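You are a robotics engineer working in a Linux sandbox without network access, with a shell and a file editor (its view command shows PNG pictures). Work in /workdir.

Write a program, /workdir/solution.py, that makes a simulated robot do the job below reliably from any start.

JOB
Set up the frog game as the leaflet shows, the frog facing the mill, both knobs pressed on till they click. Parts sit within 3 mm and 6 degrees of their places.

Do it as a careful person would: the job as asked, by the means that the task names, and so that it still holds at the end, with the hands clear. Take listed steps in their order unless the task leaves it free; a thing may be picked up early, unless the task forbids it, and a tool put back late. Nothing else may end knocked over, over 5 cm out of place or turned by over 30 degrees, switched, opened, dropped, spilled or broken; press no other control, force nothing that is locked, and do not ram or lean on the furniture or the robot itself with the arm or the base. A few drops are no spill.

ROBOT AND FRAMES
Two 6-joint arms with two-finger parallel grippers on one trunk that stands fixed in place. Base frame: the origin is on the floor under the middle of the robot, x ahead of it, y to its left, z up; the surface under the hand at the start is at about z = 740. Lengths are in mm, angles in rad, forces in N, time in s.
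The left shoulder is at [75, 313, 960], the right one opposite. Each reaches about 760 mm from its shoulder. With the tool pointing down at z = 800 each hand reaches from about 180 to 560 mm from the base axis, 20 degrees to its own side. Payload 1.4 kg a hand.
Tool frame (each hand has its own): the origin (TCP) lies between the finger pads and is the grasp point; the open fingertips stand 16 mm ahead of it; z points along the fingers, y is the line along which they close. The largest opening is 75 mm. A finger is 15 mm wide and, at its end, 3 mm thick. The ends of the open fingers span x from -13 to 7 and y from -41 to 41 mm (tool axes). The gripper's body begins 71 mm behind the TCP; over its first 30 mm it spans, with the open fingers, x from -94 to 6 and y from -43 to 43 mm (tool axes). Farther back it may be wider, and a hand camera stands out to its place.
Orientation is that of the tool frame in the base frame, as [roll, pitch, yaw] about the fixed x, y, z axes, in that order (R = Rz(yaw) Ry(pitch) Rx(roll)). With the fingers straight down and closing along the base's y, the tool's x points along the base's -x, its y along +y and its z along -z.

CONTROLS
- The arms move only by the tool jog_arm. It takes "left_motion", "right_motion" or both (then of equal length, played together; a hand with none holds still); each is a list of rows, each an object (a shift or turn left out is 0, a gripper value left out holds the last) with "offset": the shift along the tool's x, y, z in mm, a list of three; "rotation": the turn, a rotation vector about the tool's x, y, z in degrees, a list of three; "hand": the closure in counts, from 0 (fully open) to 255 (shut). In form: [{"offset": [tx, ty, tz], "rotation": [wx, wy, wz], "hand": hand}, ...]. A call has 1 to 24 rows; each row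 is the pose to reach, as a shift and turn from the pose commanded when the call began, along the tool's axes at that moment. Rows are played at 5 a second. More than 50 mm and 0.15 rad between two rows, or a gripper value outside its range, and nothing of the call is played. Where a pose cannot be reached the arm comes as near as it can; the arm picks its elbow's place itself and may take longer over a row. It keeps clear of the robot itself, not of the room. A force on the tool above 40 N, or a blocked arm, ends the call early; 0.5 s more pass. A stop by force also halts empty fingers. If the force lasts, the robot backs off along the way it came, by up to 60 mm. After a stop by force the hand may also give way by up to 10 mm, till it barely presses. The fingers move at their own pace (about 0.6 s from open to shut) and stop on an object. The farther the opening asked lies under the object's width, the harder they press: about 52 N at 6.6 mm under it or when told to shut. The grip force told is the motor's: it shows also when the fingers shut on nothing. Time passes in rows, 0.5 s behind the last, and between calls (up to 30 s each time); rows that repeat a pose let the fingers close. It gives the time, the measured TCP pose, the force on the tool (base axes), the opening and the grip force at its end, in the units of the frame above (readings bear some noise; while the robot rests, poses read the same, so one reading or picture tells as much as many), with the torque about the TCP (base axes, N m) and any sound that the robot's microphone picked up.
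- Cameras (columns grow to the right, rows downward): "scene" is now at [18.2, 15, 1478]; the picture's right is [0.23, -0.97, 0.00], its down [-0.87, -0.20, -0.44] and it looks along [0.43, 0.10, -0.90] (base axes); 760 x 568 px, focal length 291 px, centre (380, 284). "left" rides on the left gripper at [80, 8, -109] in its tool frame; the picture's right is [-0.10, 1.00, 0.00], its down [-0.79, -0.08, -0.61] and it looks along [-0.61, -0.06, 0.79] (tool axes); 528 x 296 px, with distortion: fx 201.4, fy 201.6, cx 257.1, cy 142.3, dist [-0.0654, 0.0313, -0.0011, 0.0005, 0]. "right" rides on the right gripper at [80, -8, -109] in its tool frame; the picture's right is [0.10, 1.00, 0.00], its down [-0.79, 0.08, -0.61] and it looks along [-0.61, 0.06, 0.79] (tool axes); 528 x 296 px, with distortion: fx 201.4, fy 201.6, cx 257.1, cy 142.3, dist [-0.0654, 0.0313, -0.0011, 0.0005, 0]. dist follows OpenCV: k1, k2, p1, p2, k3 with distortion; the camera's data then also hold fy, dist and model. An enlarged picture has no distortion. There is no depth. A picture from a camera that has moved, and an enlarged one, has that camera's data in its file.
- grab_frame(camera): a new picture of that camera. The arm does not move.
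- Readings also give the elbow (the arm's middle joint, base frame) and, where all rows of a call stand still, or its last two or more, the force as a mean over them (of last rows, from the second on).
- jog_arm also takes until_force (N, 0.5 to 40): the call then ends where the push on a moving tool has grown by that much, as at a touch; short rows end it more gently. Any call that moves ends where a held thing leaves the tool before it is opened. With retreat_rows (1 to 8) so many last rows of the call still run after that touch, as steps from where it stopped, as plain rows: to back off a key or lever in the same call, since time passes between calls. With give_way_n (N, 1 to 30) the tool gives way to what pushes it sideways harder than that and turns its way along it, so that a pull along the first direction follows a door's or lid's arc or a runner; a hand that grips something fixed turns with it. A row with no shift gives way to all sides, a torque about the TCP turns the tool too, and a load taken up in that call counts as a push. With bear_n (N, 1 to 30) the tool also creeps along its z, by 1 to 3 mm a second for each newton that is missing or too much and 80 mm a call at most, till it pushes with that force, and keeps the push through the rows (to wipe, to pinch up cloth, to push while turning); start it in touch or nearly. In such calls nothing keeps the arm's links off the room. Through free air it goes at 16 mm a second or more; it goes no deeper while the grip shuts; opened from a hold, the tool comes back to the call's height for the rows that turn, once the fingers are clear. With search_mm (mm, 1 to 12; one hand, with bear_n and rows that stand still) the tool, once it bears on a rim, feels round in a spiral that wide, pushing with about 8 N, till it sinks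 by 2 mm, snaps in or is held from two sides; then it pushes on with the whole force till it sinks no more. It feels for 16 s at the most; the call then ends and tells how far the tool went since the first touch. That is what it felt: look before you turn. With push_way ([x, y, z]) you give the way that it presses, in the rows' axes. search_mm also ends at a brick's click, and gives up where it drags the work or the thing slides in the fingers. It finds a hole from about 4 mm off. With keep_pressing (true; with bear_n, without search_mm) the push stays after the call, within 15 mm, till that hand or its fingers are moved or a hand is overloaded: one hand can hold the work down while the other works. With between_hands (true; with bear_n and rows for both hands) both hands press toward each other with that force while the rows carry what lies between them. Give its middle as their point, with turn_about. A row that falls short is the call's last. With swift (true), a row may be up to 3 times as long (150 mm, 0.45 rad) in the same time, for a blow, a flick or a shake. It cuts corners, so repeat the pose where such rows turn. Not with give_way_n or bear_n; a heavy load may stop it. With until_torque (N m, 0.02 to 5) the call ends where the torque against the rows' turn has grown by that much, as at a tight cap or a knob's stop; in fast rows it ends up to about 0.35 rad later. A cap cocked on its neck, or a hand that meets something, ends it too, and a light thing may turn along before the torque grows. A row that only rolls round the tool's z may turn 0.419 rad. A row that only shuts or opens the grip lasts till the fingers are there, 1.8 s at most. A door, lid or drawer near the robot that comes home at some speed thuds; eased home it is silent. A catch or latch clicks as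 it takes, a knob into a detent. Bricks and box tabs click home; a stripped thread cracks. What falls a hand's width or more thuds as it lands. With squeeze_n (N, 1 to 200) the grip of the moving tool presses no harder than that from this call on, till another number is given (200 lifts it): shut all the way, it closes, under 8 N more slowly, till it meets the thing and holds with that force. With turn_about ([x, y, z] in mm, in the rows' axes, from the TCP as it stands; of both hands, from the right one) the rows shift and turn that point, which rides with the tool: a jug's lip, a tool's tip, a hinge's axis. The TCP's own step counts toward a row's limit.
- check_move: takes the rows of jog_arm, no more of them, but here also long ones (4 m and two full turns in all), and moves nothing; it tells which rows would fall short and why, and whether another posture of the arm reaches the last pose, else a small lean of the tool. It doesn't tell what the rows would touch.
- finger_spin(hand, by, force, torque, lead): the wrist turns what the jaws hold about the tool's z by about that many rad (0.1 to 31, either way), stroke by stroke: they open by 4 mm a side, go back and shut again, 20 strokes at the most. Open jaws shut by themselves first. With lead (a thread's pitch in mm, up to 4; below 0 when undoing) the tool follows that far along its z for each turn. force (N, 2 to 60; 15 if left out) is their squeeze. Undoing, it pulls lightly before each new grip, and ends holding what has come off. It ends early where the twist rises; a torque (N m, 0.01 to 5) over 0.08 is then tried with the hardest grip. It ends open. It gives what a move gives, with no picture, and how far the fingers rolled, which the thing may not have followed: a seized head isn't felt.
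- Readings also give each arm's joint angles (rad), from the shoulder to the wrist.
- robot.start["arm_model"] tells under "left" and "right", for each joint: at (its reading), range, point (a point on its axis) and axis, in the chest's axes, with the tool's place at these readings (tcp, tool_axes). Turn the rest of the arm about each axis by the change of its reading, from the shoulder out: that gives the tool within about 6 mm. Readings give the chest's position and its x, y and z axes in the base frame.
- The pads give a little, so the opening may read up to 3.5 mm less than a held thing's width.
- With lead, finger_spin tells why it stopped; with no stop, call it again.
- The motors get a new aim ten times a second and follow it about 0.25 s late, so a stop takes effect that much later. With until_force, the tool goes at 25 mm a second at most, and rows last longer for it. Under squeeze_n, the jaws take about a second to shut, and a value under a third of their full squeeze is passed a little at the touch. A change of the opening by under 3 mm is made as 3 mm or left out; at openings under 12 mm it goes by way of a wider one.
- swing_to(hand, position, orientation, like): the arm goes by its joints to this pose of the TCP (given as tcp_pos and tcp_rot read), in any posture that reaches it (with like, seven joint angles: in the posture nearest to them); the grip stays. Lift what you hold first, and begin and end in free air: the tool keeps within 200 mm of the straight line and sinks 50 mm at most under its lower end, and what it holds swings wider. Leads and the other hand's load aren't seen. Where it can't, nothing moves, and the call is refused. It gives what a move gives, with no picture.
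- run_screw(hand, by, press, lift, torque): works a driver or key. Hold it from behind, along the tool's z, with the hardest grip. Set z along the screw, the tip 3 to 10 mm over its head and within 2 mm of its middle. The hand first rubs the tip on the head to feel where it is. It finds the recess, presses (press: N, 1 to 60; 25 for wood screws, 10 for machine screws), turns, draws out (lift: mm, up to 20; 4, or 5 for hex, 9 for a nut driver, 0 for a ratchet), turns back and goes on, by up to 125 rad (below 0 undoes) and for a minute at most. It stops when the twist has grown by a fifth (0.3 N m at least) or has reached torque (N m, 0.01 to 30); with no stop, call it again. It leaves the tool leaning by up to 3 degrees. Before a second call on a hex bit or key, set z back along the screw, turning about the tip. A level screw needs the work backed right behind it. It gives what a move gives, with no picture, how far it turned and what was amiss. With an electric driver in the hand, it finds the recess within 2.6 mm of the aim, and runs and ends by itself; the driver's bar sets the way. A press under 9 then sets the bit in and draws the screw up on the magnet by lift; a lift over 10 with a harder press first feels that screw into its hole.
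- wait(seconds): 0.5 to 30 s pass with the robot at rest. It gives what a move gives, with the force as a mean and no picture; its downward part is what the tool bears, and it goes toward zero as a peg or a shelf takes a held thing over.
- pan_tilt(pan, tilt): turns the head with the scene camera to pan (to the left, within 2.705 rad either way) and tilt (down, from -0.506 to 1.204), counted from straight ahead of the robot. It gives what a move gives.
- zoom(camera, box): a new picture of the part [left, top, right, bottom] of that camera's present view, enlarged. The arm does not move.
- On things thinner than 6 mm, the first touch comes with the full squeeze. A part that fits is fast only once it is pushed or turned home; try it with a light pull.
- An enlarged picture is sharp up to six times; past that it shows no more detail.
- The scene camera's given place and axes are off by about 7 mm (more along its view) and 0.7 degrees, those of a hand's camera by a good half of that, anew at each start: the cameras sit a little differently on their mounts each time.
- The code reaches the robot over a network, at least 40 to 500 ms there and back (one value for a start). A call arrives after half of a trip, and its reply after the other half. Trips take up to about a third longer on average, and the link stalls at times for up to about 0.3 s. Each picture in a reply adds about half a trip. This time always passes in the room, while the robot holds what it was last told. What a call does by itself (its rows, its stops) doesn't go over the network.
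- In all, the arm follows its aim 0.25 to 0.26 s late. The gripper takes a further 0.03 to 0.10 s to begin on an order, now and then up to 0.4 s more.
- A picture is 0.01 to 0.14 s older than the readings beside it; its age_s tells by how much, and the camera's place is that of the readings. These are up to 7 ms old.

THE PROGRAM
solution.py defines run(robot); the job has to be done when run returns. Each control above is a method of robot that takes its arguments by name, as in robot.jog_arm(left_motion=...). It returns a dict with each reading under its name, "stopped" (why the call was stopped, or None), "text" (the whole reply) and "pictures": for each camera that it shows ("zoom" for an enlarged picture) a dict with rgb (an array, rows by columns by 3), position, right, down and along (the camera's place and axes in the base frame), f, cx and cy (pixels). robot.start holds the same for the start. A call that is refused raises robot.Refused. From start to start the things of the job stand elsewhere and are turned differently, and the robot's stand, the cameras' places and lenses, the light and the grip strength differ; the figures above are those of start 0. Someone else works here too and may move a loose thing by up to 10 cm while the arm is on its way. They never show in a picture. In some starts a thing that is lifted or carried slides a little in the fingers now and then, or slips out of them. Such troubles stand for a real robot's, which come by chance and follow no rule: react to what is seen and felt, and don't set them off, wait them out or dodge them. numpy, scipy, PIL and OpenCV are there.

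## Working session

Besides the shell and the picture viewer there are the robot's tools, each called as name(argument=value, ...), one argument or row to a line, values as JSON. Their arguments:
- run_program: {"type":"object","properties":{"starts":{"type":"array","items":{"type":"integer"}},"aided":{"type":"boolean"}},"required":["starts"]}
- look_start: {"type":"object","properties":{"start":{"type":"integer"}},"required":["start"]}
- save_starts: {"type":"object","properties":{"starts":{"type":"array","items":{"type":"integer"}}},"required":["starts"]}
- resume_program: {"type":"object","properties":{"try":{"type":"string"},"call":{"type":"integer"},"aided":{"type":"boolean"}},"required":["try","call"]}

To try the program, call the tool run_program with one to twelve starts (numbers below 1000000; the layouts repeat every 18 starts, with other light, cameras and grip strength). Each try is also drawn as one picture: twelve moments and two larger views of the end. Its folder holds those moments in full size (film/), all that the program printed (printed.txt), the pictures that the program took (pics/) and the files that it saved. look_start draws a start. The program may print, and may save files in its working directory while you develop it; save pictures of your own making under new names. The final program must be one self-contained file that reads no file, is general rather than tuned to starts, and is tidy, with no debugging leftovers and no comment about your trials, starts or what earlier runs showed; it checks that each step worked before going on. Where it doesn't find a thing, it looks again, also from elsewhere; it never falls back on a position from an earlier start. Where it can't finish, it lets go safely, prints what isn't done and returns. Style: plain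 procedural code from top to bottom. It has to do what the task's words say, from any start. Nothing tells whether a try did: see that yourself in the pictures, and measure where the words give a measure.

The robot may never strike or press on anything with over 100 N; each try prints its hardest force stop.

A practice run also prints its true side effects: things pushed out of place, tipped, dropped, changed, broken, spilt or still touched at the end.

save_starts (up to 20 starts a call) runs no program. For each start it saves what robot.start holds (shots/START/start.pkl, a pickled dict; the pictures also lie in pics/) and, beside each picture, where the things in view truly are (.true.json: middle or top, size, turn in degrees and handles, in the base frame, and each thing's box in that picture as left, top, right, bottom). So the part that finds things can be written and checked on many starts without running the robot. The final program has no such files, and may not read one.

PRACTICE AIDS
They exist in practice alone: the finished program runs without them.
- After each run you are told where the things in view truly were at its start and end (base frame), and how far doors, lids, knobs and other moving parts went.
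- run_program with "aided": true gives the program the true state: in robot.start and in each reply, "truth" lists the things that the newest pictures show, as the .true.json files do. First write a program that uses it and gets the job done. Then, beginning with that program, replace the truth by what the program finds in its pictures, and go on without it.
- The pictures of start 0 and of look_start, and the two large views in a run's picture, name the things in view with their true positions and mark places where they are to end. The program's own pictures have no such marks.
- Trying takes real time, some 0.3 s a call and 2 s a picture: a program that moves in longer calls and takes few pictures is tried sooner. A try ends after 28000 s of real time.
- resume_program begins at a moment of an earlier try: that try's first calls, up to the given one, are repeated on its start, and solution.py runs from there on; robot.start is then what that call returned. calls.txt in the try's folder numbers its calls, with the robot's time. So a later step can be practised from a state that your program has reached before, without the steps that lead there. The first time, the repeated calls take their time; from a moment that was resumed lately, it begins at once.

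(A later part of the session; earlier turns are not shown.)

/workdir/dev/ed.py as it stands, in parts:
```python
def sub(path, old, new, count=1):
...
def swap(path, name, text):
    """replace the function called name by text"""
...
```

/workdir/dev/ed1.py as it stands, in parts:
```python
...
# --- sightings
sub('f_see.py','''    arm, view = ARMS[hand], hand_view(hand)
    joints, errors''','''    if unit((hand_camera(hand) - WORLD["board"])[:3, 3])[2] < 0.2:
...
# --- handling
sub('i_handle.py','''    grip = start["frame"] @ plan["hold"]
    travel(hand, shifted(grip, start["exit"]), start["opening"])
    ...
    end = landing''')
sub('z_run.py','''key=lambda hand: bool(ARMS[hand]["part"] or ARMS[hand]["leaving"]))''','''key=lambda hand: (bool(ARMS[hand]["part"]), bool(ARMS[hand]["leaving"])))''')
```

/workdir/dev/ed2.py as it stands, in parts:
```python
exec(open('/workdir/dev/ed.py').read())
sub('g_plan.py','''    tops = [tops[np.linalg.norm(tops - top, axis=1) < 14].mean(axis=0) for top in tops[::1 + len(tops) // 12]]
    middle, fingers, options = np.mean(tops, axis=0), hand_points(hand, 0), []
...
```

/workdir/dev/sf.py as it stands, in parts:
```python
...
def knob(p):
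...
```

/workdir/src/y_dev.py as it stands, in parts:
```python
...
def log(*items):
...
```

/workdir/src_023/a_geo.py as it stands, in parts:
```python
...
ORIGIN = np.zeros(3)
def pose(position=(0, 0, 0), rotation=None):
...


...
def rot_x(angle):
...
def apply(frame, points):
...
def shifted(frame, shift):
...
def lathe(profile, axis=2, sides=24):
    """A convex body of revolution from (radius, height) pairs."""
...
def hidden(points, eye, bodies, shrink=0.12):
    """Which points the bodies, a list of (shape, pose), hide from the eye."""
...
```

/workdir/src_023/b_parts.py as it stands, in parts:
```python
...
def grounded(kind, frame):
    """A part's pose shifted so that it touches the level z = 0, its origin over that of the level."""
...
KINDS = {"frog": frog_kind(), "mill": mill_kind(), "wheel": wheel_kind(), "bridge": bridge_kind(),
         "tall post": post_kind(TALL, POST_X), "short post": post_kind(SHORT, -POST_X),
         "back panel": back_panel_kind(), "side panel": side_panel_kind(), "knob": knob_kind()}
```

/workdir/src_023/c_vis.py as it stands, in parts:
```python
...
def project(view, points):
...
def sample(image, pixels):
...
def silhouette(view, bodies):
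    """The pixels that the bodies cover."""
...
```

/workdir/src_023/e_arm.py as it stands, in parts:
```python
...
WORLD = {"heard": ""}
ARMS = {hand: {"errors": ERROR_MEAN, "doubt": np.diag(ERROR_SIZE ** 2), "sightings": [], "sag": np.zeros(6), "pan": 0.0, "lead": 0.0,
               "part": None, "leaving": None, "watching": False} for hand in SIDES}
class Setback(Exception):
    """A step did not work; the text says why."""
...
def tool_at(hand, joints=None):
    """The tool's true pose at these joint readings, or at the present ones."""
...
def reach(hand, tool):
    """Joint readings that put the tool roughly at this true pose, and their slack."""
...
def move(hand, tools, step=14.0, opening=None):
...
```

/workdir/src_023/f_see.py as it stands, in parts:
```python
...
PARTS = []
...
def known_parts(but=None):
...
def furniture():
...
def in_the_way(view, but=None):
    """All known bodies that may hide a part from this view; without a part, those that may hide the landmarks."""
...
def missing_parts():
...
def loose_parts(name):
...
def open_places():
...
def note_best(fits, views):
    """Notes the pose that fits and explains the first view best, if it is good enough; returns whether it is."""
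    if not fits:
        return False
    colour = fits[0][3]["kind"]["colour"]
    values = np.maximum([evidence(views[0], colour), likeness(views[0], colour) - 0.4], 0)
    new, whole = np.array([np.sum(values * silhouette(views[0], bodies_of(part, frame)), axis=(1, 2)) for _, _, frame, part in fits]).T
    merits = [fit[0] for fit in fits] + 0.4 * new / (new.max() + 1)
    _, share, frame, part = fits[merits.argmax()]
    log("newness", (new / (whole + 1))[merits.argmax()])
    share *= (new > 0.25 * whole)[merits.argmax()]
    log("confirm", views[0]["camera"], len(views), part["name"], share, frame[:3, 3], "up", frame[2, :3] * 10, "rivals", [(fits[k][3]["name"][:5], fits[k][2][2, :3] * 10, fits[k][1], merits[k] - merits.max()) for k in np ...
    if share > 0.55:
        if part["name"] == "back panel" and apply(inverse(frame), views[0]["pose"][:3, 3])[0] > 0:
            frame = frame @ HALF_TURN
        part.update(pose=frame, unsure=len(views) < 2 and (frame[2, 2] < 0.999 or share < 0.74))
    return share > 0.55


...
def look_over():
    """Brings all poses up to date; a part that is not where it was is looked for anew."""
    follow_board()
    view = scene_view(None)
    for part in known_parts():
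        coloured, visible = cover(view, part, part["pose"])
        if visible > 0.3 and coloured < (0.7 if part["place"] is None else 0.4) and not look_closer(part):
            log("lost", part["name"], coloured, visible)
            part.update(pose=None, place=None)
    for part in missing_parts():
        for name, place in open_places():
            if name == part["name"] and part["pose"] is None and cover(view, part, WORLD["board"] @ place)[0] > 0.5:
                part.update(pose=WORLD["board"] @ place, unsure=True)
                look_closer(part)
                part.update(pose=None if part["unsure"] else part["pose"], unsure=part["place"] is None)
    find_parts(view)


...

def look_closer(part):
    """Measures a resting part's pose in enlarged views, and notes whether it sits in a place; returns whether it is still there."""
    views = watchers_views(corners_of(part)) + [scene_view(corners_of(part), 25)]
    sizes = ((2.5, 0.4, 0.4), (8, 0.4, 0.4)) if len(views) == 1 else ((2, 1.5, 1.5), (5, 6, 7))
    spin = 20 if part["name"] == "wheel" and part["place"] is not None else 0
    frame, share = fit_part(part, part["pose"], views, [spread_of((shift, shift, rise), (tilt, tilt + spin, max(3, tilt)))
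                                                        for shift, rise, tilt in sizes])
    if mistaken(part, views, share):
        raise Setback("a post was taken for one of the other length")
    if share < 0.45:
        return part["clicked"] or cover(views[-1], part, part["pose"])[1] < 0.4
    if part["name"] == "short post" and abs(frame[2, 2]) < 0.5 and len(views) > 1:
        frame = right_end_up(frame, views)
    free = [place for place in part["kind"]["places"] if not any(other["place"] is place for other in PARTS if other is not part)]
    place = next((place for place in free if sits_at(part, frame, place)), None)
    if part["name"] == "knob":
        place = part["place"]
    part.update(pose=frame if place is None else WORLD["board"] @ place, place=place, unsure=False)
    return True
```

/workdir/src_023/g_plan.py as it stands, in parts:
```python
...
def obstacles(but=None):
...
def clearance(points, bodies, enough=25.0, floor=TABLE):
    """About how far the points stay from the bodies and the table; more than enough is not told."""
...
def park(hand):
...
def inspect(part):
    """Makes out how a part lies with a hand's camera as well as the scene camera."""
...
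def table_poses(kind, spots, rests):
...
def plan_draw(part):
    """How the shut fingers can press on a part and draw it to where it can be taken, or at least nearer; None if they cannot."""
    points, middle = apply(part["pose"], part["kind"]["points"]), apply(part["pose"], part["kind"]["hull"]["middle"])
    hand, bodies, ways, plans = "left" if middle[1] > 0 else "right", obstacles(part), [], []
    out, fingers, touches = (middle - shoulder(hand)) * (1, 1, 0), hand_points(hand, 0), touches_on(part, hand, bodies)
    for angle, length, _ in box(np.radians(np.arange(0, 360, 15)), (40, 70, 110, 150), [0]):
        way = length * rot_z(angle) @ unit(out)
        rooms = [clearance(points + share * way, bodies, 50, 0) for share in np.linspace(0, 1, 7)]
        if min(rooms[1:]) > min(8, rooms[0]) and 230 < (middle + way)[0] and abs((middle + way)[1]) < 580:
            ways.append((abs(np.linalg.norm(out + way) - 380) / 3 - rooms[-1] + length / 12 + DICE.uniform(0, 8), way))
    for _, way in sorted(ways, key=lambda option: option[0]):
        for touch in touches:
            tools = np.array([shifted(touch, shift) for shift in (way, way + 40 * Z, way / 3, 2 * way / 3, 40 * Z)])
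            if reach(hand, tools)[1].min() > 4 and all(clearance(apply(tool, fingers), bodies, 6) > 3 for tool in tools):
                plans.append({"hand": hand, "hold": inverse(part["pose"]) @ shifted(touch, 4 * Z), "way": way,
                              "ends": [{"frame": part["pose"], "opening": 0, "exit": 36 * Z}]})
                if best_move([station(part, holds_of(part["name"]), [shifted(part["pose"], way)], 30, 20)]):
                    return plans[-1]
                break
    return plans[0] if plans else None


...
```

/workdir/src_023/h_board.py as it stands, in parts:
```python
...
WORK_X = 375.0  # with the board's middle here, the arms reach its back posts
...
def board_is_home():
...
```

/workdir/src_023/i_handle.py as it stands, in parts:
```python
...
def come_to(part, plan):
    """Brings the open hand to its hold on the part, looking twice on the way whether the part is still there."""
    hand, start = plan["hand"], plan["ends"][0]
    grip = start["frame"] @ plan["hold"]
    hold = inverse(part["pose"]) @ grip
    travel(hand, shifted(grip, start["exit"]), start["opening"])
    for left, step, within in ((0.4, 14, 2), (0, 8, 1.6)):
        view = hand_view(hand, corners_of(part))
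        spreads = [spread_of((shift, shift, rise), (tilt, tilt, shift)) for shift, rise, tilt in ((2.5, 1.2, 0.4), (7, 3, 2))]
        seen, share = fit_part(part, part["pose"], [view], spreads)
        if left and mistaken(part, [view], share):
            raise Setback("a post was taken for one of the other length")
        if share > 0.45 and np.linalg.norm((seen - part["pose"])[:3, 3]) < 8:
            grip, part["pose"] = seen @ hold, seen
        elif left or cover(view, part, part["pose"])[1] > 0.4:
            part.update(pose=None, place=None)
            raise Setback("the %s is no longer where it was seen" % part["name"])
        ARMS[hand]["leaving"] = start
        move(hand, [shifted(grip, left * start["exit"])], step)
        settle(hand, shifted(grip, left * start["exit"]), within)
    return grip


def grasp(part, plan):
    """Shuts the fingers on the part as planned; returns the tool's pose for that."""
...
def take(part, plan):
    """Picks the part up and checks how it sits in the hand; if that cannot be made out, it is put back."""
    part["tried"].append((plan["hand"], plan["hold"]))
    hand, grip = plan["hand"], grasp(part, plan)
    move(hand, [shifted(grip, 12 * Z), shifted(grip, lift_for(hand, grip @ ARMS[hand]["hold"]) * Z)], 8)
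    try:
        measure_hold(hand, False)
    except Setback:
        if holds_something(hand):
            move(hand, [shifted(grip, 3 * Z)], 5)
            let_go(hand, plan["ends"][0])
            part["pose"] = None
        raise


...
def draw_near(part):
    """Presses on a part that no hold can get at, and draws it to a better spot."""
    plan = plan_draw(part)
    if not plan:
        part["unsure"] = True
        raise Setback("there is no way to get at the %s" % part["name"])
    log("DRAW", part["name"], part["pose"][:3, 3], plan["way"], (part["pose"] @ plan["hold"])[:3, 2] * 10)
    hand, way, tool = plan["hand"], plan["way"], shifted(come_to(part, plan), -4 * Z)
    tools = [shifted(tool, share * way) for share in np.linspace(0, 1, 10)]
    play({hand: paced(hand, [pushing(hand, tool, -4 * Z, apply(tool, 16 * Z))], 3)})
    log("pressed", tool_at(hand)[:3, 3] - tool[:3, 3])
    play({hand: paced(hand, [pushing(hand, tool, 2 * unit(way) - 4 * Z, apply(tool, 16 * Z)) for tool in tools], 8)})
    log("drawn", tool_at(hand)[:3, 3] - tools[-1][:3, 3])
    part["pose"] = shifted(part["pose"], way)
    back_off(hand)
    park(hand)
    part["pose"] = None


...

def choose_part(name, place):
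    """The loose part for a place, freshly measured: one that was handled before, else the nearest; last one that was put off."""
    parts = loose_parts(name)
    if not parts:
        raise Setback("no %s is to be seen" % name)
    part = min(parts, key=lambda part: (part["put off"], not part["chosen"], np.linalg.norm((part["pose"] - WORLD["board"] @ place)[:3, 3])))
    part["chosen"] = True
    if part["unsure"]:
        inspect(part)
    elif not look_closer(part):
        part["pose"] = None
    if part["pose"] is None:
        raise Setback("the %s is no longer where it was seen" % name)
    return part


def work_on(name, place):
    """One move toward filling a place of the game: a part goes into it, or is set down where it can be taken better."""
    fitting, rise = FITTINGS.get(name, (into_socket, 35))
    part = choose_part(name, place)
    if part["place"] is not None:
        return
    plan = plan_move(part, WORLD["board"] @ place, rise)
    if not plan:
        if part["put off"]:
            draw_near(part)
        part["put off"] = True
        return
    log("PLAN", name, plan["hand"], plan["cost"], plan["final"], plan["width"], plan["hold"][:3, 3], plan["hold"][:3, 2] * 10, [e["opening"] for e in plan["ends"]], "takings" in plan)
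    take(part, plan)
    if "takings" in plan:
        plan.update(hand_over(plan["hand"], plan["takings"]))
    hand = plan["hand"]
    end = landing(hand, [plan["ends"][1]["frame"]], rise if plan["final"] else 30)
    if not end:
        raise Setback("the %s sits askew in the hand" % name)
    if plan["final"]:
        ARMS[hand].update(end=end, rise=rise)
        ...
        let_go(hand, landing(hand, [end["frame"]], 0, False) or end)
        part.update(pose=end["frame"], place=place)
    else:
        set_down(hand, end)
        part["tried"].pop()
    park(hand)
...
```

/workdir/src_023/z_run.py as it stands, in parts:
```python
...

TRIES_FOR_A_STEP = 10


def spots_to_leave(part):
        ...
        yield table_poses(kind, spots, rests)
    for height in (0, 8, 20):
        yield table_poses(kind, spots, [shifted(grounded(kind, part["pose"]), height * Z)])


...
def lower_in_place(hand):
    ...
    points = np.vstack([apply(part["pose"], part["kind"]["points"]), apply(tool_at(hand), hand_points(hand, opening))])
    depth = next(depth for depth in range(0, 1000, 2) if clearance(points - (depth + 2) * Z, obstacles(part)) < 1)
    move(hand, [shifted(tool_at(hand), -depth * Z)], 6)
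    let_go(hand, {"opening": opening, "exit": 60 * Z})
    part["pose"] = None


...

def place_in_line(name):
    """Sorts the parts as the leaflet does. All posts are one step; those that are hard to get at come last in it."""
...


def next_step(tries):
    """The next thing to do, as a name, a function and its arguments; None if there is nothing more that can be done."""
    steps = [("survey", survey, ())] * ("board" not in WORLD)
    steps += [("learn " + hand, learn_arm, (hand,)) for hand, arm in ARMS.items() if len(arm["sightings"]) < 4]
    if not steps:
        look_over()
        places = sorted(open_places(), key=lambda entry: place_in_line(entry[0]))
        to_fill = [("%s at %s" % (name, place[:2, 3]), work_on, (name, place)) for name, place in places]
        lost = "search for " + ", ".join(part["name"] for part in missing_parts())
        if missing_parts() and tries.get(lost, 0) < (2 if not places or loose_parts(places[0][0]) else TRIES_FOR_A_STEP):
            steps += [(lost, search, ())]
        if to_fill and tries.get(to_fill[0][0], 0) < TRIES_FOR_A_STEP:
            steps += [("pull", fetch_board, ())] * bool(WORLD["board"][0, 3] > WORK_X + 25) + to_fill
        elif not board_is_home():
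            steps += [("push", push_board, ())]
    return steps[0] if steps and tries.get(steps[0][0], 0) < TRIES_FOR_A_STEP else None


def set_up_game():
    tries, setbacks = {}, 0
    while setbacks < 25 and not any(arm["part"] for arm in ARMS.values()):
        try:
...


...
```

```bash
cd /workdir; sed -n '/^def likeness/,$p' src/c_vis.py; sed -n '1,40p' src/h_board.py
```

```text
def likeness(view, colour):
    """How much each pixel looks like a colour, from 0 to 1."""
    if colour not in view["maps"]:
        r, g, b = np.moveaxis(view["rgb"], 2, 0)
        top = np.maximum(np.maximum(r, g), b) + 0.04
        if colour == "red":
            value = ramp((r - np.maximum(g, b)) / top, 0.25, 0.5) * ramp(np.abs(g - b) / top, 0.24, 0.14)
        elif colour == "green":
            value = ramp((g - np.maximum(r, b)) / top, 0.06, 0.2)
        elif colour == "blue":
            value = ramp((b - r) / top, 0.25, 0.5) * ramp((b - g) / top, 0.08, 0.2)
        elif colour == "yellow":
            value = ramp((g - b) / top, 0.33, 0.52) * ramp(g / (r + 0.02), 0.62, 0.74) * ramp((r - g) / top, -0.1, -0.02)
        elif colour == "brown":
            # Lit from above it is nearly as pale as the board and the rack, so that tint counts only away from them.
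            away = 1 - cv2.dilate(silhouette(view, furniture()), np.ones((9, 9), np.uint8))
            value = ramp((r - b) / top + 0.08 * away, 0.25, 0.45) * ramp((r - g) / top + 0.06 * away, 0.1, 0.2) * ramp((g - b) / top, 0.03, 0.12)
        elif colour == "pale":
            value = ramp((r - b) / top, 0.03, 0.13) * ramp(r, 0.3, 0.75)
        else:
            value = ramp(top, 0.42, 0.16)
        view["maps"][colour] = value.astype(np.float32)
    return view["maps"][colour]


def silhouette(view, bodies):
    """The pixels that the bodies cover."""
    mask = np.zeros(view["size"][::-1], np.uint8)
    for shape, frame in bodies:
        for piece in shape["pieces"]:
            pixels, depth = project(view, apply(frame, piece))
            if (depth > 15).sum() > 2:
                fill(mask, pixels[depth > 15], 1)
    return mask


def fill(image, pixels, value):
    cv2.fillConvexPoly(image, cv2.convexHull((np.clip(pixels, -5000, 5000) * 16).astype(np.int32)), value, shift=4)


def painted(view, shapes, frame, margin):
    """A small picture of the shapes at a pose, with a layer for each where it is the nearest, and the view's pixel at its corner."""
    pieces = [(*project(view, apply(frame, piece)), layer) for layer, shape in enumerate(shapes) for piece in shape["pieces"]]
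    pixels = np.clip(np.vstack([piece[0] for piece in pieces]), -view["size"], 2 * view["size"])
    corner = np.floor(pixels.min(axis=0)).astype(int) - margin
    layers = np.full(np.ceil(pixels.max(axis=0) - corner + margin + 1).astype(int)[::-1], 255, np.uint8)
    for pixels, _, layer in sorted(pieces, key=lambda piece: -piece[1].mean()):
        fill(layers, pixels - corner, layer)
    return (layers[..., None] == np.arange(len(shapes))).astype(np.float32), corner


def seen_edges(view, bodies, index, others, most=400):
    """One body's visible edge samples: points, outward normals in the picture, and whether each is on the outline."""
    shape, frame = bodies[index]
    edges, eye = shape["edges"], view["pose"][:3, 3]
    sight = unit(apply(inverse(frame), eye) - edges[:, :3])
    one, two = np.sum(edges[:, 6:9] * sight, axis=1), np.sum(edges[:, 9:] * sight, axis=1)
    sharp = np.sum(edges[:, 6:9] * edges[:, 9:], axis=1) < (-1 if shape["smooth"] else 0.75)
    outline = one * two < 0
    if shape is BOARD:
        keep, outline = one > 0.05, np.ones(len(edges), bool)
    else:
        keep = outline | (sharp & (np.minimum(one, two) > 0.08))
    points = apply(frame, edges[:, :3])
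    keep = np.flatnonzero(keep & in_picture(view, points))
    keep = keep[::1 + len(keep) // (2 * most)]
    points, edges, outline = points[keep], edges[keep], outline[keep]
    pixels, depth = project(view, points)
    along = project(view, points + 0.1 * edges[:, 3:6] @ frame[:3, :3].T)[0] - pixels
    normals = unit(along[:, ::-1] * [1, -1])
    outward = edges[:, 9:] if shape is BOARD else edges[:, 6:9] + edges[:, 9:]
    normals *= np.sign(np.sum(normals * (project(view, points + 0.1 * outward @ frame[:3, :3].T)[0] - pixels), axis=1))[:, None]
    keep = np.linalg.norm(along, axis=1) * depth / view["f"] > 0.025
    keep &= ~hidden(points, eye, others, shrink=-0.7)
    keep &= ~hidden(points, eye, bodies)
    if shape is not BOARD:
        beyond = points + (normals @ view["pose"][:3, :2].T) * 0.8
        outline &= ~hidden(beyond + unit(beyond - eye) * 300, eye, [(shape, frame)])
    keep = np.flatnonzero(keep)
    keep = keep[np.linspace(0, len(keep) - 1, min(most, len(keep))).astype(int)]
    return points[keep], normals[keep], outline[keep]


def pixel_rates(view, points, pivot):
    """How the points' pixels change with a twist about the pivot: (points, 2, 6)."""
    axes = view["pose"][:3, :3]
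    local = (points - view["pose"][:3, 3]) @ axes
    shift = view["f"] / local[:, 2, None, None] * (axes.T[None, :2] - local[:, :2, None] / local[:, 2, None, None] * axes[:, 2])
    return np.concatenate([shift, np.cross((points - pivot)[:, None], shift)], axis=2)


def slope_maps(view, colour, blur):
    """Per pixel at this blur: the slope of the colour's likeness, and how edges run (twice their normal's angle)."""
    key = (colour, blur)
    if key not in view["maps"]:
        if "runs" not in view["maps"]:
            level = view["rgb"].mean(axis=2) + 0.12
            dx, dy = (cv2.Sobel(view["rgb"], -1, *order, scale=1 / 8) / level[..., None] for order in ((1, 0), (0, 1)))
            runs = np.dstack([np.sum(dx * dx - dy * dy, axis=2), np.sum(2 * dx * dy, axis=2)])
            view["maps"]["runs"] = runs / (np.linalg.norm(runs, axis=2, keepdims=True) + 0.006)
        soft = cv2.GaussianBlur(likeness(view, colour), (0, 0), blur)
        slope = np.dstack([cv2.Sobel(soft, -1, *order, scale=-2.5 * blur / 8) for order in ((1, 0), (0, 1))])
        view["maps"][key] = np.dstack([slope, cv2.GaussianBlur(view["maps"]["runs"], (0, 0), blur) * (0.3 + 0.12 * blur)])
    return view["maps"][key]


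def rough_fit(view, bodies, others, spread, pivot):
    """Annealed random search for the twist that lays the bodies' edges on the picture's edges."""
    dice = np.random.default_rng(1)
    terms = []
    for index, (shape, _) in enumerate(bodies):
        points, normals, outline = seen_edges(view, bodies, index, others, 160)
        if len(points) > 3:
            doubled = np.c_[normals[:, 0] ** 2 - normals[:, 1] ** 2, 2 * normals[:, 0] * normals[:, 1]]
            terms.append((shape["colour"], points, np.c_[normals * outline[:, None], doubled].astype(np.float32)))
    if not terms:
        return np.zeros(6)
    rates = (pixel_rates(view, np.vstack([term[1] for term in terms]), pivot) @ spread).reshape(-1, 6)
    leverage = rates.T @ rates / len(rates)
    trials = dice.normal(size=(1500, 6)) * dice.uniform(0.2, 1.3, (1500, 1))
    for blur in [blur for blur in (12.0, 8.0, 5.0, 3.0, 2.0) if blur < np.sqrt(2 * np.trace(leverage)) / 2.2] + [1.3]:
        for step in (1.0, 0.45):
            trials = np.clip(trials, -3, 3)
            twists = trials @ spread.T
            rotations = Rotation.from_rotvec(twists[:, 3:]).as_matrix()
            score = 0
            for colour, points, directions in terms:
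                moved = (points - pivot) @ rotations.transpose(0, 2, 1) + (pivot + twists[:, None, :3])
                score = score + np.einsum("tpk,pk->t", sample(slope_maps(view, colour, blur), project(view, moved)[0]), directions)
            best = trials[np.argsort(0.004 * np.sum(trials ** 2, axis=1) - 2 * score / len(rates))[:25]]
            # New trials scatter widely in the directions that hardly move the pixels.
            scatter = np.linalg.cholesky(np.linalg.inv(leverage / (0.5 * step * blur) ** 2 + 4 * np.eye(6)))
            trials = np.vstack([best, np.repeat(best, 16, axis=0) + dice.normal(size=(400, 6)) @ scatter.T])
    return spread @ best[0]


def edge_offsets(view, shape, pixels, normals, outline, reach):
    """Along each normal, the three strongest edges: their offsets in pixels and their strengths."""
    steps = np.arange(-reach - 1, reach + 1.01, 0.5)
    line = pixels[:, None] + steps[:, None] * normals[:, None]
    along = (normals[:, ::-1] * [1, -1])[:, None]
    colours = sum(sample(view["rgb"], line + k * along) for k in (-1.5, 0, 1.5)) / 3
    change = colours[:, 2:] - colours[:, :-2]
    size = np.linalg.norm(change, axis=2)
    contrast = size / (colours[:, 1:-1].mean(axis=2) + 0.12)
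    strength = contrast ** 2 / (contrast ** 2 + 0.06 ** 2)
    like = likeness(view, shape["colour"])
    fall = sample(like, line - 2 * normals[:, None]) - sample(like, line + 2 * normals[:, None])
    strength *= np.where(outline[:, None], np.clip(0.45 + 1.2 * fall[:, 1:-1], 0.05, 1), 0.7)
    before, here, after = size[:, :-2], size[:, 1:-1], size[:, 2:]
    strength = strength[:, 1:-1] * ((here > before) & (here >= after))
    offsets = steps[2:-2] + 0.25 * np.clip((before - after) / np.minimum(before + after - 2 * here, -1e-9), -1, 1)
    order = np.argsort(-strength, axis=1)[:, :3]
    return np.take_along_axis(offsets, order, 1), np.take_along_axis(strength, order, 1)


def fit(view, bodies, others, spread, pivot):
    """Moves the bodies together till their edges, where the others do not hide them, lie on those of the view.

    spread (6 x 6) turns unit noise into the twists about the pivot that are to be expected.
    Returns the twist, its covariance, the share of edge samples that found their edge, and how many were in sight.
    """
    twist = rough_fit(view, bodies, others, spread, pivot)
    prior = np.linalg.inv(spread @ spread.T)
    for reach, widths in ((5, (2.5, 1.8, 1.3)), (3, (1.2, 0.9, 0.7)), (3, (0.7, 0.6, 0.6))):
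        moved = [(shape, motion(twist, pivot) @ frame) for shape, frame in bodies]
        rates, offsets, strengths, weights = [], [], [], []
        for index, (shape, _) in enumerate(moved):
            points, normals, outline = seen_edges(view, moved, index, others)
            if len(points):
                found = edge_offsets(view, shape, project(view, points)[0], normals, outline, reach)
                rates.append(np.einsum("pk,pkj->pj", normals, pixel_rates(view, points, pivot + twist[:3])))
                offsets.append(found[0])
                strengths.append(found[1])
                weights.append(np.full(len(points), min(1.0, 60 / len(points))))
        if sum(map(len, rates)) < 12:
            return np.zeros(6), spread @ spread.T, 0.0, 0
        rates, offsets, strengths, weights = map(np.concatenate, (rates, offsets, strengths, weights))
        change = np.zeros(6)
        for width in np.repeat(widths, 2):
            misses = offsets - (rates @ change)[:, None]
            belief = strengths * np.exp(-0.5 * (misses / width) ** 2)
            belief /= belief.sum(axis=1, keepdims=True) + 0.12
            weight = weights / min(width, 1.0) ** 2
            knowledge = prior + rates.T @ (rates * (weight * belief.sum(axis=1))[:, None])
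            change = np.linalg.solve(knowledge, rates.T @ (weight * np.sum(belief * offsets, axis=1)) - prior @ twist)
        twist = np.r_[twist[:3] + change[:3], turn_vector(turn(change[3:]) @ turn(twist[3:]))]
    misses = offsets - (rates @ change)[:, None]
    share = np.mean(np.max(np.minimum(2.5 * strengths, 1) * np.exp(-0.5 * (misses / 0.9) ** 2), axis=1))
    return twist, np.linalg.inv(knowledge), share, len(rates)


def spread_of(shift, degrees, frame=None):
    """Expected shifts and turns along a frame's axes (those of the base if there is none)."""
    axes = np.eye(3) if frame is None else frame[:3, :3]
    return np.kron(np.eye(2), axes) * np.r_[np.ones(3) * shift, np.ones(3) * np.radians(degrees)]


# ---------------------------------------------------------------- getting ready, and sliding the board

WORK_X = 375.0  # with the board's middle here, the arms reach its back posts
# Poses from which the left hand's camera looks at the board to learn the arm's errors: (x, y, z) from the board, yaw, lean.
LOOKS = [((-200, 175, 150), -2.0, 0.4), ((-140, 255, 170), -1.9, -0.4), ((-270, 45, 100), -1.5, -0.2), ((-200, 45, 110), 0.5, -0.3),
         ((-120, 95, 100), 0.4, 0.9), ((30, 35, 110), -0.3, 0.7), ((50, 245, 170), -1.0, 0.8)]


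def get_ready(robot):
    pictures = robot.start["pictures"]
    WORLD.update({"robot": robot, "scene error": np.eye(4), "gains": {name: grey_gains(view_of(pictures[name])) for name in pictures}})
    take_readings(robot.start)
    for hand, arm in ARMS.items():
        view = view_of(pictures[hand])
        arm["mount"] = {"pose": inverse(arm["read"]) @ view["pose"], "f": 0.97 * view["f"], "centre": view["centre"], "size": view["size"]}
        set_errors(hand, ERROR_MEAN)
        hold_still(hand)
    PARTS[:] = [{"name": name, "kind": kind, "pose": None, "place": None, "unsure": False, "chosen": False, "put off": False,
                 "clicked": False, "tried": []} for name, kind in KINDS.items() for _ in kind["places"]]


def survey():
    """Finds the board, which also puts the scene camera's pose right, and the parts."""
    for hand in SIDES:
        park(hand)
    for pan, tilt in ((0.0, 1.03), (0.15, 0.92), (-0.15, 1.12)):
        WORLD["robot"].pan_tilt(pan=pan, tilt=tilt)
        WORLD["overview"] = dict(view_of(WORLD["robot"].grab_frame(camera="scene")["pictures"]["scene"]), camera="scene")
        seen = find_board(scene_view(None))
        if seen is not None:
            WORLD["board"] = WORLD["home"] = pose((seen[0, 3], seen[1, 3], TABLE + BOARD_HEIGHT), rot_z(heading(seen)))
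            WORLD["scene error"] = WORLD["board"] @ inverse(seen)
            WORLD["overview"]["pose"] = WORLD["scene error"] @ WORLD["overview"]["pose"]
            find_leaflet()
            find_parts(scene_view(None))
            return
    raise Setback("the board is not to be seen")
```

```bash
cd /workdir; grep -n "^def \|^[A-Z_, ]* =" src/a_geo.py | cut -c1-150; sed -n '/^def lathe/,/^def [a-z]/p' src/a_geo.py | head -20; grep -n -i "knob" src/b_parts.py | cut -c1-260; cat dev/ed.py; cat dev/chaos.py; cat dev/buildc.sh
```

```text
11:X, Y, Z = np.eye(3)
12:ORIGIN = np.zeros(3)
15:def pose(position=(0, 0, 0), rotation=None):
23:def turn(vector):
27:HALF_TURN = np.diag([-1.0, -1.0, 1.0, 1.0])
30:def turn_vector(rotation):
34:def rot_x(angle):
38:def rot_y(angle):
42:def rot_z(angle):
46:def rotation_onto(start, end):
50:def inverse(frame):
54:def apply(frame, points):
58:def motion(twist, pivot):
64:def shifted(frame, shift):
68:def unit(vector):
72:def heading(frame):
76:def wrapped(angle, period=2 * np.pi):
82:def box(xs, ys, zs):
86:def prism(outline, axis, ends):
91:def lathe(profile, axis=2, sides=24):
98:def ellipsoid(centre, radii, pitch=0.0, sides=14):
104:def mirrored(piece, axis=1):
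108:def face_planes(hull):
113:def depth_in(shape, points):
120:def solid(pieces, spacing=2.0, colour="dark", smooth=False):
155:def hidden(points, eye, bodies, shrink=0.12):
def lathe(profile, axis=2, sides=24):
    """A convex body of revolution from (radius, height) pairs."""
    angles = (np.arange(sides) + 0.5) * 2 * np.pi / sides
    ring = np.c_[np.cos(angles), np.sin(angles)]
    return np.vstack([prism(ring * radius, axis, [height]) for radius, height in profile])


def ellipsoid(centre, radii, pitch=0.0, sides=14):
162:def knob_kind():
174:         "back panel": back_panel_kind(), "side panel": side_panel_kind(), "knob": knob_kind()}
def sub(path, old, new, count=1):
    path='/workdir/src/'+path
    s=open(path).read()
    assert s.count(old)>=1, (path, old)
    open(path,'w').write(s.replace(old,new) if count==0 else s.replace(old,new,count))
def swap(path, name, text):
    """replace the function called name by text"""
    import re
    path='/workdir/src/'+path
    s=open(path).read()
    a=s.index('def %s('%name)
    m=re.search(r'\n\n\n(?=\S)|\n\n(?=# ---)',s[a:])
    b=a+m.start() if m else len(s.rstrip('\n'))
    open(path,'w').write(s[:a]+text.strip('\n')+s[b:])


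# ---- dev only: drop parts on purpose
CH = {"skip": [], "dropped": [], "tries": {}, "rng": None, "names": None}
plain_open, plain_travel, plain_work, plain_ready = open_places, travel, work_on, get_ready
SETS = __SETS__


def get_ready(robot):
    plain_ready(robot)
    CH["rng"] = np.random.default_rng(int(abs(robot.start["left_tcp_pos"][0] * 10 + robot.start["right_tcp_pos"][1] * 1000)) + __SEED__)
    CH["names"] = SETS[CH["rng"].integers(len(SETS))]
    log("CHAOS set", CH["names"])


def open_places():
    return [(n, p) for n, p in plain_open() if (CH["names"] is None or n in CH["names"] or "." + n in CH["names"]) and not any(p is q for q in CH["skip"])]


def work_on(name, place):
    key = name + str(place[:2, 3])
    CH["tries"][key] = CH["tries"].get(key, 0) + 1
    if CH["tries"][key] >= __MOST__:
        CH["skip"].append(place)
        log("GIVEN UP", name)
        return
    plain_work(name, place)


def travel(hand, tool, opening=None):
    part = ARMS[hand]["part"]
    if not part or part["name"] not in CH["names"] or any(part is p for p in CH["dropped"]):
        return plain_travel(hand, tool, opening)
    CH["dropped"].append(part)
    way = route(hand, joints_at(hand, tool), ARMS[hand]["opening"])
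    if not way:
        return plain_travel(hand, tool, opening)
    ARMS[hand].update(sag=np.zeros(6), watching=False)
    rows = paced(hand, way, 30)[:CH["rng"].integers(2, 10)]
    play({hand: rows})
    log("CHAOS drop", part["name"], len(rows), part["pose"][:3, 3])
    try:
        play({hand: [ARMS[hand]["aim"]] * 2}, min(WIDEST, ARMS[hand]["opening"] + 12))
        move(hand, [shifted(tool_at(hand), 30 * Z)])
    finally:
        set_fingers(hand, 0)
    raise Setback("CHAOS: the held thing left the tool")
#!/bin/sh
# buildc.sh SETS SEED MOST
cd /workdir; sh dev/build.sh; sed "s/__SETS__/$1/; s/__SEED__/$2/; s/__MOST__/$3/" dev/chaos.py >> solution.py; python -c "import ast;ast.parse(open('/workdir/solution.py').read())"
```

```bash
cd /workdir; cat src/y_dev.py | sed -n '/^def checkpoint/,$p'; cat src/e_arm.py
```

```text
def checkpoint():
    pickle.dump(snapshot(True), open("state_%d.pkl" % DEV["calls"], "wb"))
    log("CHECKPOINT", DEV["time"], time.time() - DEV["t0"], time.process_time())


def restore(robot):
    if robot.start.get("time", 0) < 1 and "left_tcp_pos" in robot.start:
        return False
    load_state(pickle.load(open(open("/workdir/dev/resume.txt").read().strip(), "rb")))
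    WORLD["robot"] = robot
    return True


def run(robot):
    DEV["file"], DEV["records"] = open("log.txt", "w"), open("records.pkl", "wb")
    robot = Counted(robot)
    try:
        if restore(robot):
            set_up_game()
        else:
            main(robot)
        log("END", [name for name, _ in open_places()], DEV["time"])
    except Exception:
        log(traceback.format_exc()[-700:])
        print("CRASH")


def print(*items, **options):
    import builtins
    if options or not str(items[0]).startswith(("Setback", "While")):
        builtins.print(*items, **options)

# ---------------------------------------------------------------- moving the arms

STIFFNESS = np.array([280.0, 290.0, 180.0, 11.5, 9.5, 11.0])  # of the joints, N m / rad
PLAY = 0.0025  # the first joint's link trails its motor by this much, either way
WORLD = {"heard": ""}
ARMS = {hand: {"errors": ERROR_MEAN, "doubt": np.diag(ERROR_SIZE ** 2), "sightings": [], "sag": np.zeros(6), "pan": 0.0, "lead": 0.0,
               "part": None, "leaving": None, "watching": False} for hand in SIDES}


class Setback(Exception):
    """A step did not work; the text says why."""


def note_joints(hand, read):
    """Notes the joints' angles at a pose as the motors tell it, allowing for the first joint's play."""
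    arm = ARMS[hand]
    arm["read"], arm["joints"] = read, joints_for(hand, read)[0]
    arm["pan"] = arm["joints"][0] = np.clip(arm["pan"], arm["joints"][0] - PLAY, arm["joints"][0] + PLAY)


def take_readings(reply):
    for hand, arm in ARMS.items():
        if hand + "_tcp_pos" in reply:
            note_joints(hand, pose(reply[hand + "_tcp_pos"], Rotation.from_euler("xyz", reply[hand + "_tcp_rot"]).as_matrix()))
            arm["opening"], arm["force"] = reply[hand + "_grip_width"], np.array(reply[hand + "_wrist_force"])
            if arm["part"]:
                arm["part"]["pose"] = tool_at(hand) @ arm["hold"]
    return reply


def tool_at(hand, joints=None):
    """The tool's true pose at these joint readings, or at the present ones."""
    joints = ARMS[hand]["joints"] if joints is None else joints
    return erring_tool(hand, joints, ARMS[hand]["errors"], gravity_torques(hand, joints))


def reach(hand, tool):
    """Joint readings that put the tool roughly at this true pose, and their slack."""
    return joints_for(hand, ARMS[hand]["from foot"] @ tool, ARMS[hand]["errors"][:6])


def joints_at(hand, tool):
    """Joint readings that put the tool at this true pose."""
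    rough = joints = reach(hand, tool)[0]
    for _ in range(2):
        joints = rough - np.r_[0, ARMS[hand]["errors"][6:10] * gravity_torques(hand, joints), 0]
    return joints


def pushing(hand, tool, force=(0, 0, 0), point=None):
    """The joint aims with which the tool rests at a true pose while it pushes with a force at a point (or the TCP)."""
    joints, force = joints_at(hand, tool), np.asarray(force, float)
    wrench = np.r_[force, np.cross(np.zeros(3) if point is None else point - tool[:3, 3], force)]
    return joints + ARMS[hand]["sag"] + joint_rates(hand, joints).T @ wrench / 1000 / STIFFNESS


def hold_still(hand):
    """Names the arm's aim outright, since rows only count from the last aim."""
    arm = ARMS[hand]
    arm.update({"aim": arm["joints"], "motor aim": arm["read"], "lead": joints_for(hand, arm["read"])[0][0] - arm["pan"]})
    try:
        take_readings(WORLD["robot"].swing_to(hand=hand, position=arm["read"][:3, 3].tolist(),
                                              orientation=Rotation.from_matrix(arm["read"][:3, :3]).as_euler("xyz").tolist()))
    except WORLD["robot"].Refused as refusal:
        log("REFUSED", refusal)
        pass


def paced(hand, way, step):
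    """Joint aims along a way from the arm's present aim, so close that the tool moves a step at most between two."""
    corners = np.array([ARMS[hand]["aim"]] + list(way))
    fine = np.vstack([corners[:1]] + [np.linspace(a, b, 2 + int(np.abs(b - a).max() / 0.05))[1:] for a, b in zip(corners, corners[1:])])
    tools = [arm_chain(hand, joints)[1] for joints in fine]
    twists = np.array([twist_between(a, b) for a, b in zip(tools, tools[1:])])
    lengths = np.max([np.linalg.norm(twists[:, :3], axis=1) / step, np.linalg.norm(twists[:, 3:], axis=1) / min(0.125, step / 220),
                      np.abs(np.diff(fine, axis=0)).max(axis=1) / 0.15], axis=0)
    marks = np.r_[0, np.cumsum(lengths + 1e-6)]
    stops = np.linspace(0, marks[-1], int(np.ceil(marks[-1])) + 1)[1:]
    return list(np.column_stack([np.interp(stops, marks, column) for column in fine.T]))


def rows_for(hand, aims, opening):
    """The rows of one call for these joint aims; the first joint's motor leads by the play."""
    arm, rows = ARMS[hand], []
    from_start = inverse(arm["motor aim"])
    for aim in aims:
        arm["lead"] = np.clip(arm["lead"] + 6 * (aim[0] - arm["aim"][0]), -PLAY, PLAY)
        arm["aim"], arm["motor aim"] = aim, arm_chain(hand, aim + arm["lead"] * np.eye(6)[0])[1]
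        arm["pan"] = np.clip(arm["pan"], aim[0] - 3 * PLAY, aim[0] + 3 * PLAY)
        step = from_start @ arm["motor aim"]
        rows.append({"offset": step[:3, 3].tolist(), "rotation": np.degrees(turn_vector(step)).tolist()})
        if opening is not None:
            rows[-1]["hand"] = int(np.clip((WIDEST - opening) / 0.294, 0, 255))
    return rows


def play(aims, opening=None):
    """Plays lists of joint aims, one for each hand named, as rows; a stop is a setback."""
    count = max(len(rows) for rows in aims.values())
    for first in range(0, count, 24):
        motions = {hand + "_motion": rows_for(hand, (rows + rows[-1:] * count)[first:min(count, first + 24)], opening)
                   for hand, rows in aims.items()}
        try:
            reply = take_readings(WORLD["robot"].jog_arm(**motions))
        except WORLD["robot"].Refused as refusal:
            reply = {"stopped": refusal, "text": ""}
        WORLD["heard"] += str(reply.get("heard") or "")
        if reply.get("heard"): log("HEARD", reply["heard"])
        for hand in aims:
            if reply["stopped"] or hand + " hand out of reach" in reply["text"]:
                hold_still(hand)
        if reply["stopped"]:
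            raise Setback("the arm stopped: %s" % reply["stopped"])
        if "out of reach" in reply["text"] and first + 24 < count:
            raise Setback("the arm fell short")


def straight(hand, tools, start=None):
    """The joint aims that take the tool in straight lines through these true poses."""
    way = []
    for a, b in zip([tool_at(hand) if start is None else start] + tools, tools):
        twist = twist_between(a, b)
        count = 1 + int(max(np.linalg.norm(twist[:3]) / 12, np.linalg.norm(twist[3:]) / 0.1))
        way += [pushing(hand, motion(twist * k / count, a[:3, 3]) @ a) for k in range(1, count + 1)]
    return way


def move(hand, tools, step=14.0, opening=None):
    play({hand: paced(hand, straight(hand, tools), step)}, opening)


def settle(hand, tool, within=1.2, points=((0, 0, 0), (0, 0, -60)), tries=4):
    """Makes up for the arm's sag till these points of the tool rest that near to where a true pose has them."""
    arm, wanted = ARMS[hand], joints_at(hand, tool)
    for k in range(tries + 1):
        miss = np.linalg.norm(apply(tool_at(hand), points) - apply(tool, points), axis=1).max()
        if miss < within or k == tries:
            log("  settled", k, miss)
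            return
        aim = arm["aim"] + (0.9 if miss > 3 else 0.6) * (wanted - arm["joints"])
        arm["sag"] = np.clip(aim - wanted, -0.08, 0.08)
        play({hand: paced(hand, [wanted + arm["sag"]], 8)})


def set_fingers(hand, opening):
    play({hand: [ARMS[hand]["aim"]] * 2}, opening)
```

```bash
cd /workdir; cat > /tmp/e1.py <<'EOF'
exec(open('/workdir/dev/ed.py').read())
# A + G
sub('i_handle.py', '''        if share > 0.45 and np.linalg.norm((seen - part["pose"])[:3, 3]) < 8:
            grip, part["pose"] = seen @ hold, seen
''', '''        if share > 0.45 and np.linalg.norm((seen - part["pose"])[:3, 3]) < (16 if left and share > 0.7 else 8):
            grip, part["pose"] = seen @ hold, seen
''')
sub('i_handle.py', '''        ARMS[hand]["leaving"] = start
        move(hand''', '''        if left and part["name"] == "knob" and shows_bore(view, part):
            part["pose"] = part["pose"] @ pose(KNOB_HEIGHT * Z, rot_x(np.pi))
            raise Setback("the knob stands on its head")
        ARMS[hand]["leaving"] = start
        move(hand''')
sub('f_see.py', '''def look_closer(part):''', '''def shows_bore(view, knob):
    """Whether a knob that is taken to stand upright shows the dark mouth of its bore on top."""
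    rings = (lathe([(radius, KNOB_HEIGHT) for radius in (1.5, 3, 4.5)]), lathe([(8, KNOB_HEIGHT - 1.5)]))
    inner, outer = (apply(knob["pose"], ring) for ring in rings)
    if knob["pose"][2, 2] < 0.95 or hidden(inner, view["pose"][:3, 3], in_the_way(view, knob), shrink=-2).any():
        return False
    inner, outer = (sample(view["rgb"], project(view, ring)[0])[:, 0] for ring in (inner, outer))
    log("bore", np.percentile(inner, 15) / np.median(outer))
    return np.percentile(inner, 15) < 0.6 * np.median(outer)


def look_closer(part):''')
# I
sub('i_handle.py', '''< 6.5:''', '''< (6.5 if part["name"] == "frog" else 3.2):''')
# B
sub('i_handle.py', '''    hand, grip = plan["hand"], grasp(part, plan)
    move(hand''', '''    hand, grip = plan["hand"], grasp(part, plan)
    part["rested"] = grip @ ARMS[hand]["hold"]
    move(hand''')
sub('z_run.py', '''    for height in (0, 8, 20):
        yield table_poses(kind, spots, [shifted(grounded(kind, part["pose"]), height * Z)])
''', '''    for height in (0, 8, 20):
        yield table_poses(kind, spots, [shifted(grounded(kind, part[key]), height * Z) for key in ("pose", "rested")])
''')
sub('z_run.py', '''    depth = next(depth for depth in range(0, 1000, 2) if clearance(points - (depth + 2) * Z, obstacles(part)) < 1)
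''', '''    depth = next(depth for depth in range(0, 1000, 2) if clearance(points - (depth + 2) * Z, obstacles(part)) < 1
                 or reach(hand, shifted(tool_at(hand), -(depth + 2) * Z))[1] < 2)
''')
# C
sub('g_plan.py', '''        rooms = [clearance(points + share * way, bodies, 50, 0) for share in np.linspace(0, 1, 7)]
        if min(rooms[1:]) > min(8, rooms[0]) and 230''', '''        rooms = [clearance(points + share * way, bodies, 50, 0) for share in np.linspace(0, 1, 2 + int(length / 10))]
        if min(rooms[1:]) > min(8, max(rooms[0], -1.5)) - 1 and 230''')
sub('g_plan.py', '''            tools = np.array([shifted(touch, shift) for shift in (way, way + 40 * Z, way / 3, 2 * way / 3, 40 * Z)])
''', '''            shifts = [way + 40 * Z, 40 * Z, *np.linspace(way, ORIGIN, 1 + int(np.linalg.norm(way) / 12), endpoint=False)]
            tools = np.array([shifted(touch, shift) for shift in shifts])
''')
# D
sub('i_handle.py', '''    """Presses on a part that no hold can get at, and draws it to a better spot."""
    plan = plan_draw(part)
    if not plan:
        part["unsure"] = True
        raise Setback("there is no way to get at the %s" % part["name"])
''', '''    """Presses on a part that no hold can get at, and draws it to a better spot; returns whether there was a way to."""
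    plan = plan_draw(part)
    if not plan:
        log("NO WAY", part["name"])
        part["unsure"] = True
        return False
''')
sub('i_handle.py', '''    park(hand)
    part["pose"] = None


def tool_for''', '''    park(hand)
    part["pose"] = None
    return True


def tool_for''')
sub('i_handle.py', '''        if part["put off"]:
            draw_near(part)
        part["put off"] = True
        return
''', '''        if not (part["put off"] and draw_near(part)):
            part["put off"] += 1
        return
''')
sub('i_handle.py', '''        part.update(pose=end["frame"], place=place)
    else:''', '''        part.update(pose=end["frame"], place=place)
        for other in PARTS:
            other["put off"] = min(other["put off"], 2) * (other["place"] is None)
    else:''')
sub('h_board.py', '''"put off": False''', '''"put off": 0''')
swap('i_handle.py', 'choose_part', '''
def choose_part(name, place):
    """The loose part for a place, freshly measured.

    Those that were put off come last. Of the others it is one that was handled before, else the one nearest to a part that
    is hemmed in, or to the place.
    """
    near = next((part["pose"] for part in known_parts() if part["put off"] > 2), WORLD["board"] @ place)
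    part = min(loose_parts(name), key=lambda part: (part["put off"], not part["chosen"], np.linalg.norm((part["pose"] - near)[:3, 3])))
    part["chosen"] = True
    if part["unsure"]:
        inspect(part)
    elif not look_closer(part):
        part["pose"] = None
    if part["pose"] is None:
        raise Setback("the %s is no longer where it was seen" % name)
    return part
''')
# E
swap('z_run.py', 'place_in_line', '''
def can_follow(name, place):
    """Whether all that a part in this place rests on is there: the parts below it, on its own side of the board."""
    return not any(other in BELOW.get(name, ()) and spot[1, 3] * place[1, 3] >= 0 for other, spot in open_places())


def place_in_line(name):
    """Sorts the parts as the leaflet does, with all posts as one step; a part that is hemmed in has to wait for the others."""
    put_off = min((part["put off"] for part in loose_parts(name)), default=1)
    return max(put_off, 2), list(KINDS).index(name.replace("short", "tall")), put_off
''')
swap('z_run.py', 'next_step', '''
def next_step(tries):
    """The next thing to do, as a name, a function and its arguments; None if there is nothing more that can be done."""
    steps = [("survey", survey, ())] * ("board" not in WORLD)
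    steps += [("learn " + hand, learn_arm, (hand,)) for hand, arm in ARMS.items() if len(arm["sightings"]) < 4]
    if not steps:
        look_over()
        places = sorted((entry for entry in open_places() if can_follow(*entry)), key=lambda entry: place_in_line(entry[0]))
        to_fill = [("%s at %s" % (name, place[:2, 3]), work_on, (name, place)) for name, place in places if loose_parts(name)]
        to_fill = [step for step in to_fill if tries.get(step[0], 0) < TRIES_FOR_A_STEP]
        lost = "search for %s" % [part["name"] for part in missing_parts()]
        if places and not loose_parts(places[0][0]):
            lost += " with %d places open" % len(open_places())
        if missing_parts() and tries.get(lost, 0) < SEARCHES:
            steps += [(lost, search, ())]
        if to_fill:
            steps += [("pull", fetch_board, ())] * bool(WORLD["board"][0, 3] > WORK_X + 25) + to_fill
        elif not board_is_home():
            steps += [("push", push_board, ())]
    return steps[0] if steps and tries.get(steps[0][0], 0) < TRIES_FOR_A_STEP else None
''')
sub('z_run.py', '''TRIES_FOR_A_STEP = 10
''', '''TRIES_FOR_A_STEP, SEARCHES, MOST_SETBACKS = 16, 2, 40
BELOW = {"wheel": ("mill",), "back panel": ("tall post",), "side panel": ("tall post", "short post"),
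         "knob": ("tall post", "back panel", "side panel")}
''')
sub('z_run.py', 'while setbacks < 25', 'while setbacks < MOST_SETBACKS')
# F
sub('c_vis.py', '''so that tint counts only away from them.
            away = 1 - cv2.dilate(silhouette(view, furniture()), np.ones((9, 9), np.uint8))
''', '''so that tint counts only away from them,
            # and in the posts' places.
            posts = [(KINDS[name]["hull"], WORLD["board"] @ place) for name in ("tall post", "short post") for place in KINDS[name]["places"]]
            away = 1 - cv2.dilate(silhouette(view, furniture()), np.ones((9, 9), np.uint8)) | silhouette(view, posts)
''')
sub('f_see.py', '''(0.7 if part["place"] is None else 0.4)''', '''(0.7 if part["place"] is None else 0.2)''')
sub('f_see.py', '''unsure=len(views) < 2 and (frame[2, 2] < 0.999 or share < 0.74))''', '''unsure=len(views) < 2 and (frame[2, 2] < 0.999 or share < 0.74 or views[0]["camera"] != "scene"))''')
EOF
python /tmp/e1.py; sed -n '/^def knob_kind/,/^$/p' src/b_parts.py; grep -n "^[A-Z_, ]* =" src/b_parts.py | cut -c1-200; sed -n '/^def snapshot/,/^def checkpoint/p' src/y_dev.py; grep -n '"places"\|posts\b' src/b_parts.py | cut -c1-220
```

```text
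def knob_kind():
    pieces = [lathe([(12, 0), (12, 12)]), lathe([(12, 12), (13.5, 18.7), (9.3, 26.5), (5, 28.5), (1, 29)])]
    grips = [((0, 0, 18), Y, 27, 0), ((0, 0, 24), Y, 27, 2), ((0, 0, 14.5), Z, 29, 4), ((0, 0, 5), Y, 24, 5)]
    return kind_of([solid(pieces, 1.5, "red", True)], [(POST_X, y, TALL - POST_DEPTH) for y in (POST_Y, -POST_Y)], grips, 24,
                   hull=solid([lathe([(12, 0), (13.6, 19), (8, 29)], sides=12)], 3))

4:TABLE = 740.0
5:BOARD_HEIGHT = 34.0
6:BOARD_HALF = (122.0, 162.0)
7:POST_X, POST_Y, FROG_X, MILL_X, HOLE_X, HOLE_Y = 102.0, 142.0, 44.0, -58.0, -40.0, 86.0
8:TALL, SHORT, POST_DEPTH = 98.0, 58.0, 16.0
9:SLOTS, SLOT_FLOOR = (-50.0, 0.0, 50.0), 5.0  # of the rack that the panels stand in
169:BOARD = board_shape()
170:RACK = solid([box((x - 12, x + 12), ends, (0, 27)) for x in (-60, 60) for ends in ((-78, -54), (-46, -4), (4, 46), (54, 78))]
172:KINDS = {"frog": frog_kind(), "mill": mill_kind(), "wheel": wheel_kind(), "bridge": bridge_kind(),
def snapshot(full=False):
    state = {"calls": DEV["calls"], "world": {k: v for k, v in WORLD.items() if k != "robot" and (full or k != "leaflet")},
             "arms": {hand: dict(arm, part=index_of(arm["part"]), sightings=arm["sightings"] if full else [], doubt=arm["doubt"] if full else None)
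                      for hand, arm in ARMS.items()},
             "parts": [{k: v for k, v in part.items() if k != "kind"} for part in PARTS]}
    if "overview" in WORLD:
        state["world"]["overview"] = dict(WORLD["overview"], rgb=None, maps={})
    return state


def load_state(state):
    DEV["calls"] = state["calls"]
    WORLD.update(state["world"])
    PARTS[:] = [dict({"clicked": False, "put off": False} | part, kind=KINDS[part["name"]]) for part in state["parts"]]
    ARMS.update({hand: dict(arm, part=None if arm["part"] is None else PARTS[arm["part"]]) for hand, arm in state["arms"].items()})
    for part in PARTS:
        if part["place"] is not None:
            part["place"] = next((p for p in part["kind"]["places"] if np.allclose(p, part["place"])), None)


def record(part, frame, views, spreads, given, best, kept):
    if DEV["file"] is None or DEV.get("quiet"):
        return
    who = traceback.extract_stack()[-3].name
    if who != "fits_of":
        log("fit", who, part["name"], best[1], kept[0], [(c, *v) for c, v in kept[1].items()],
            twist_between(frame, best[0]) * [1, 1, 1, 57, 57, 57], truth_of(part, best[0]))
        for view in views:
            keep_picture(part["name"], view, bodies_of(part, best[0]), in_the_way(view, part))
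    pickle.dump({"who": who, "state": snapshot(), "part": index_of(part), "frame": frame, "spreads": spreads, "pivot": given, "best": best,
                 "truth": truth_of(part, best[0]), "views": [dict(view, rgb=None, maps={}) for view in views]}, DEV["records"])
    DEV["records"].flush()


plain_enlarged = enlarged


def enlarged(*arguments):
    return dict(plain_enlarged(*arguments), call=DEV["calls"])


class Counted:
    def __init__(self, robot):
        self.robot, self.Refused, self.start = robot, robot.Refused, robot.start

    def __getattr__(self, name):
        def call(**arguments):
            DEV["calls"] += 1
            reply = getattr(self.robot, name)(**arguments)
            DEV["truth"] = reply.get("truth") or DEV["truth"]
            DEV["time"] = reply.get("time", DEV["time"])
            if name != "zoom":
                odd = [line for line in reply["text"].split("\n") if line.strip() and not re.match(r"(time|left_|right_|chest|head|truth|heard|taken|\w+ joints allow)", line)]
                key = re.sub(r"[-\d.]+", "", " ".join(odd))
                DEV[key] = DEV.get(key, 0) + 1
                if odd and DEV[key] < 12:
                    log("TEXT", " | ".join(odd)[:300])
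            return reply
        return call


def checkpoint():
88:            "places": [pose(place) for place in places], "grips": grips, "points": np.vstack([hull["edges"][:, :3], hull["skin"][:, :3]])}
```

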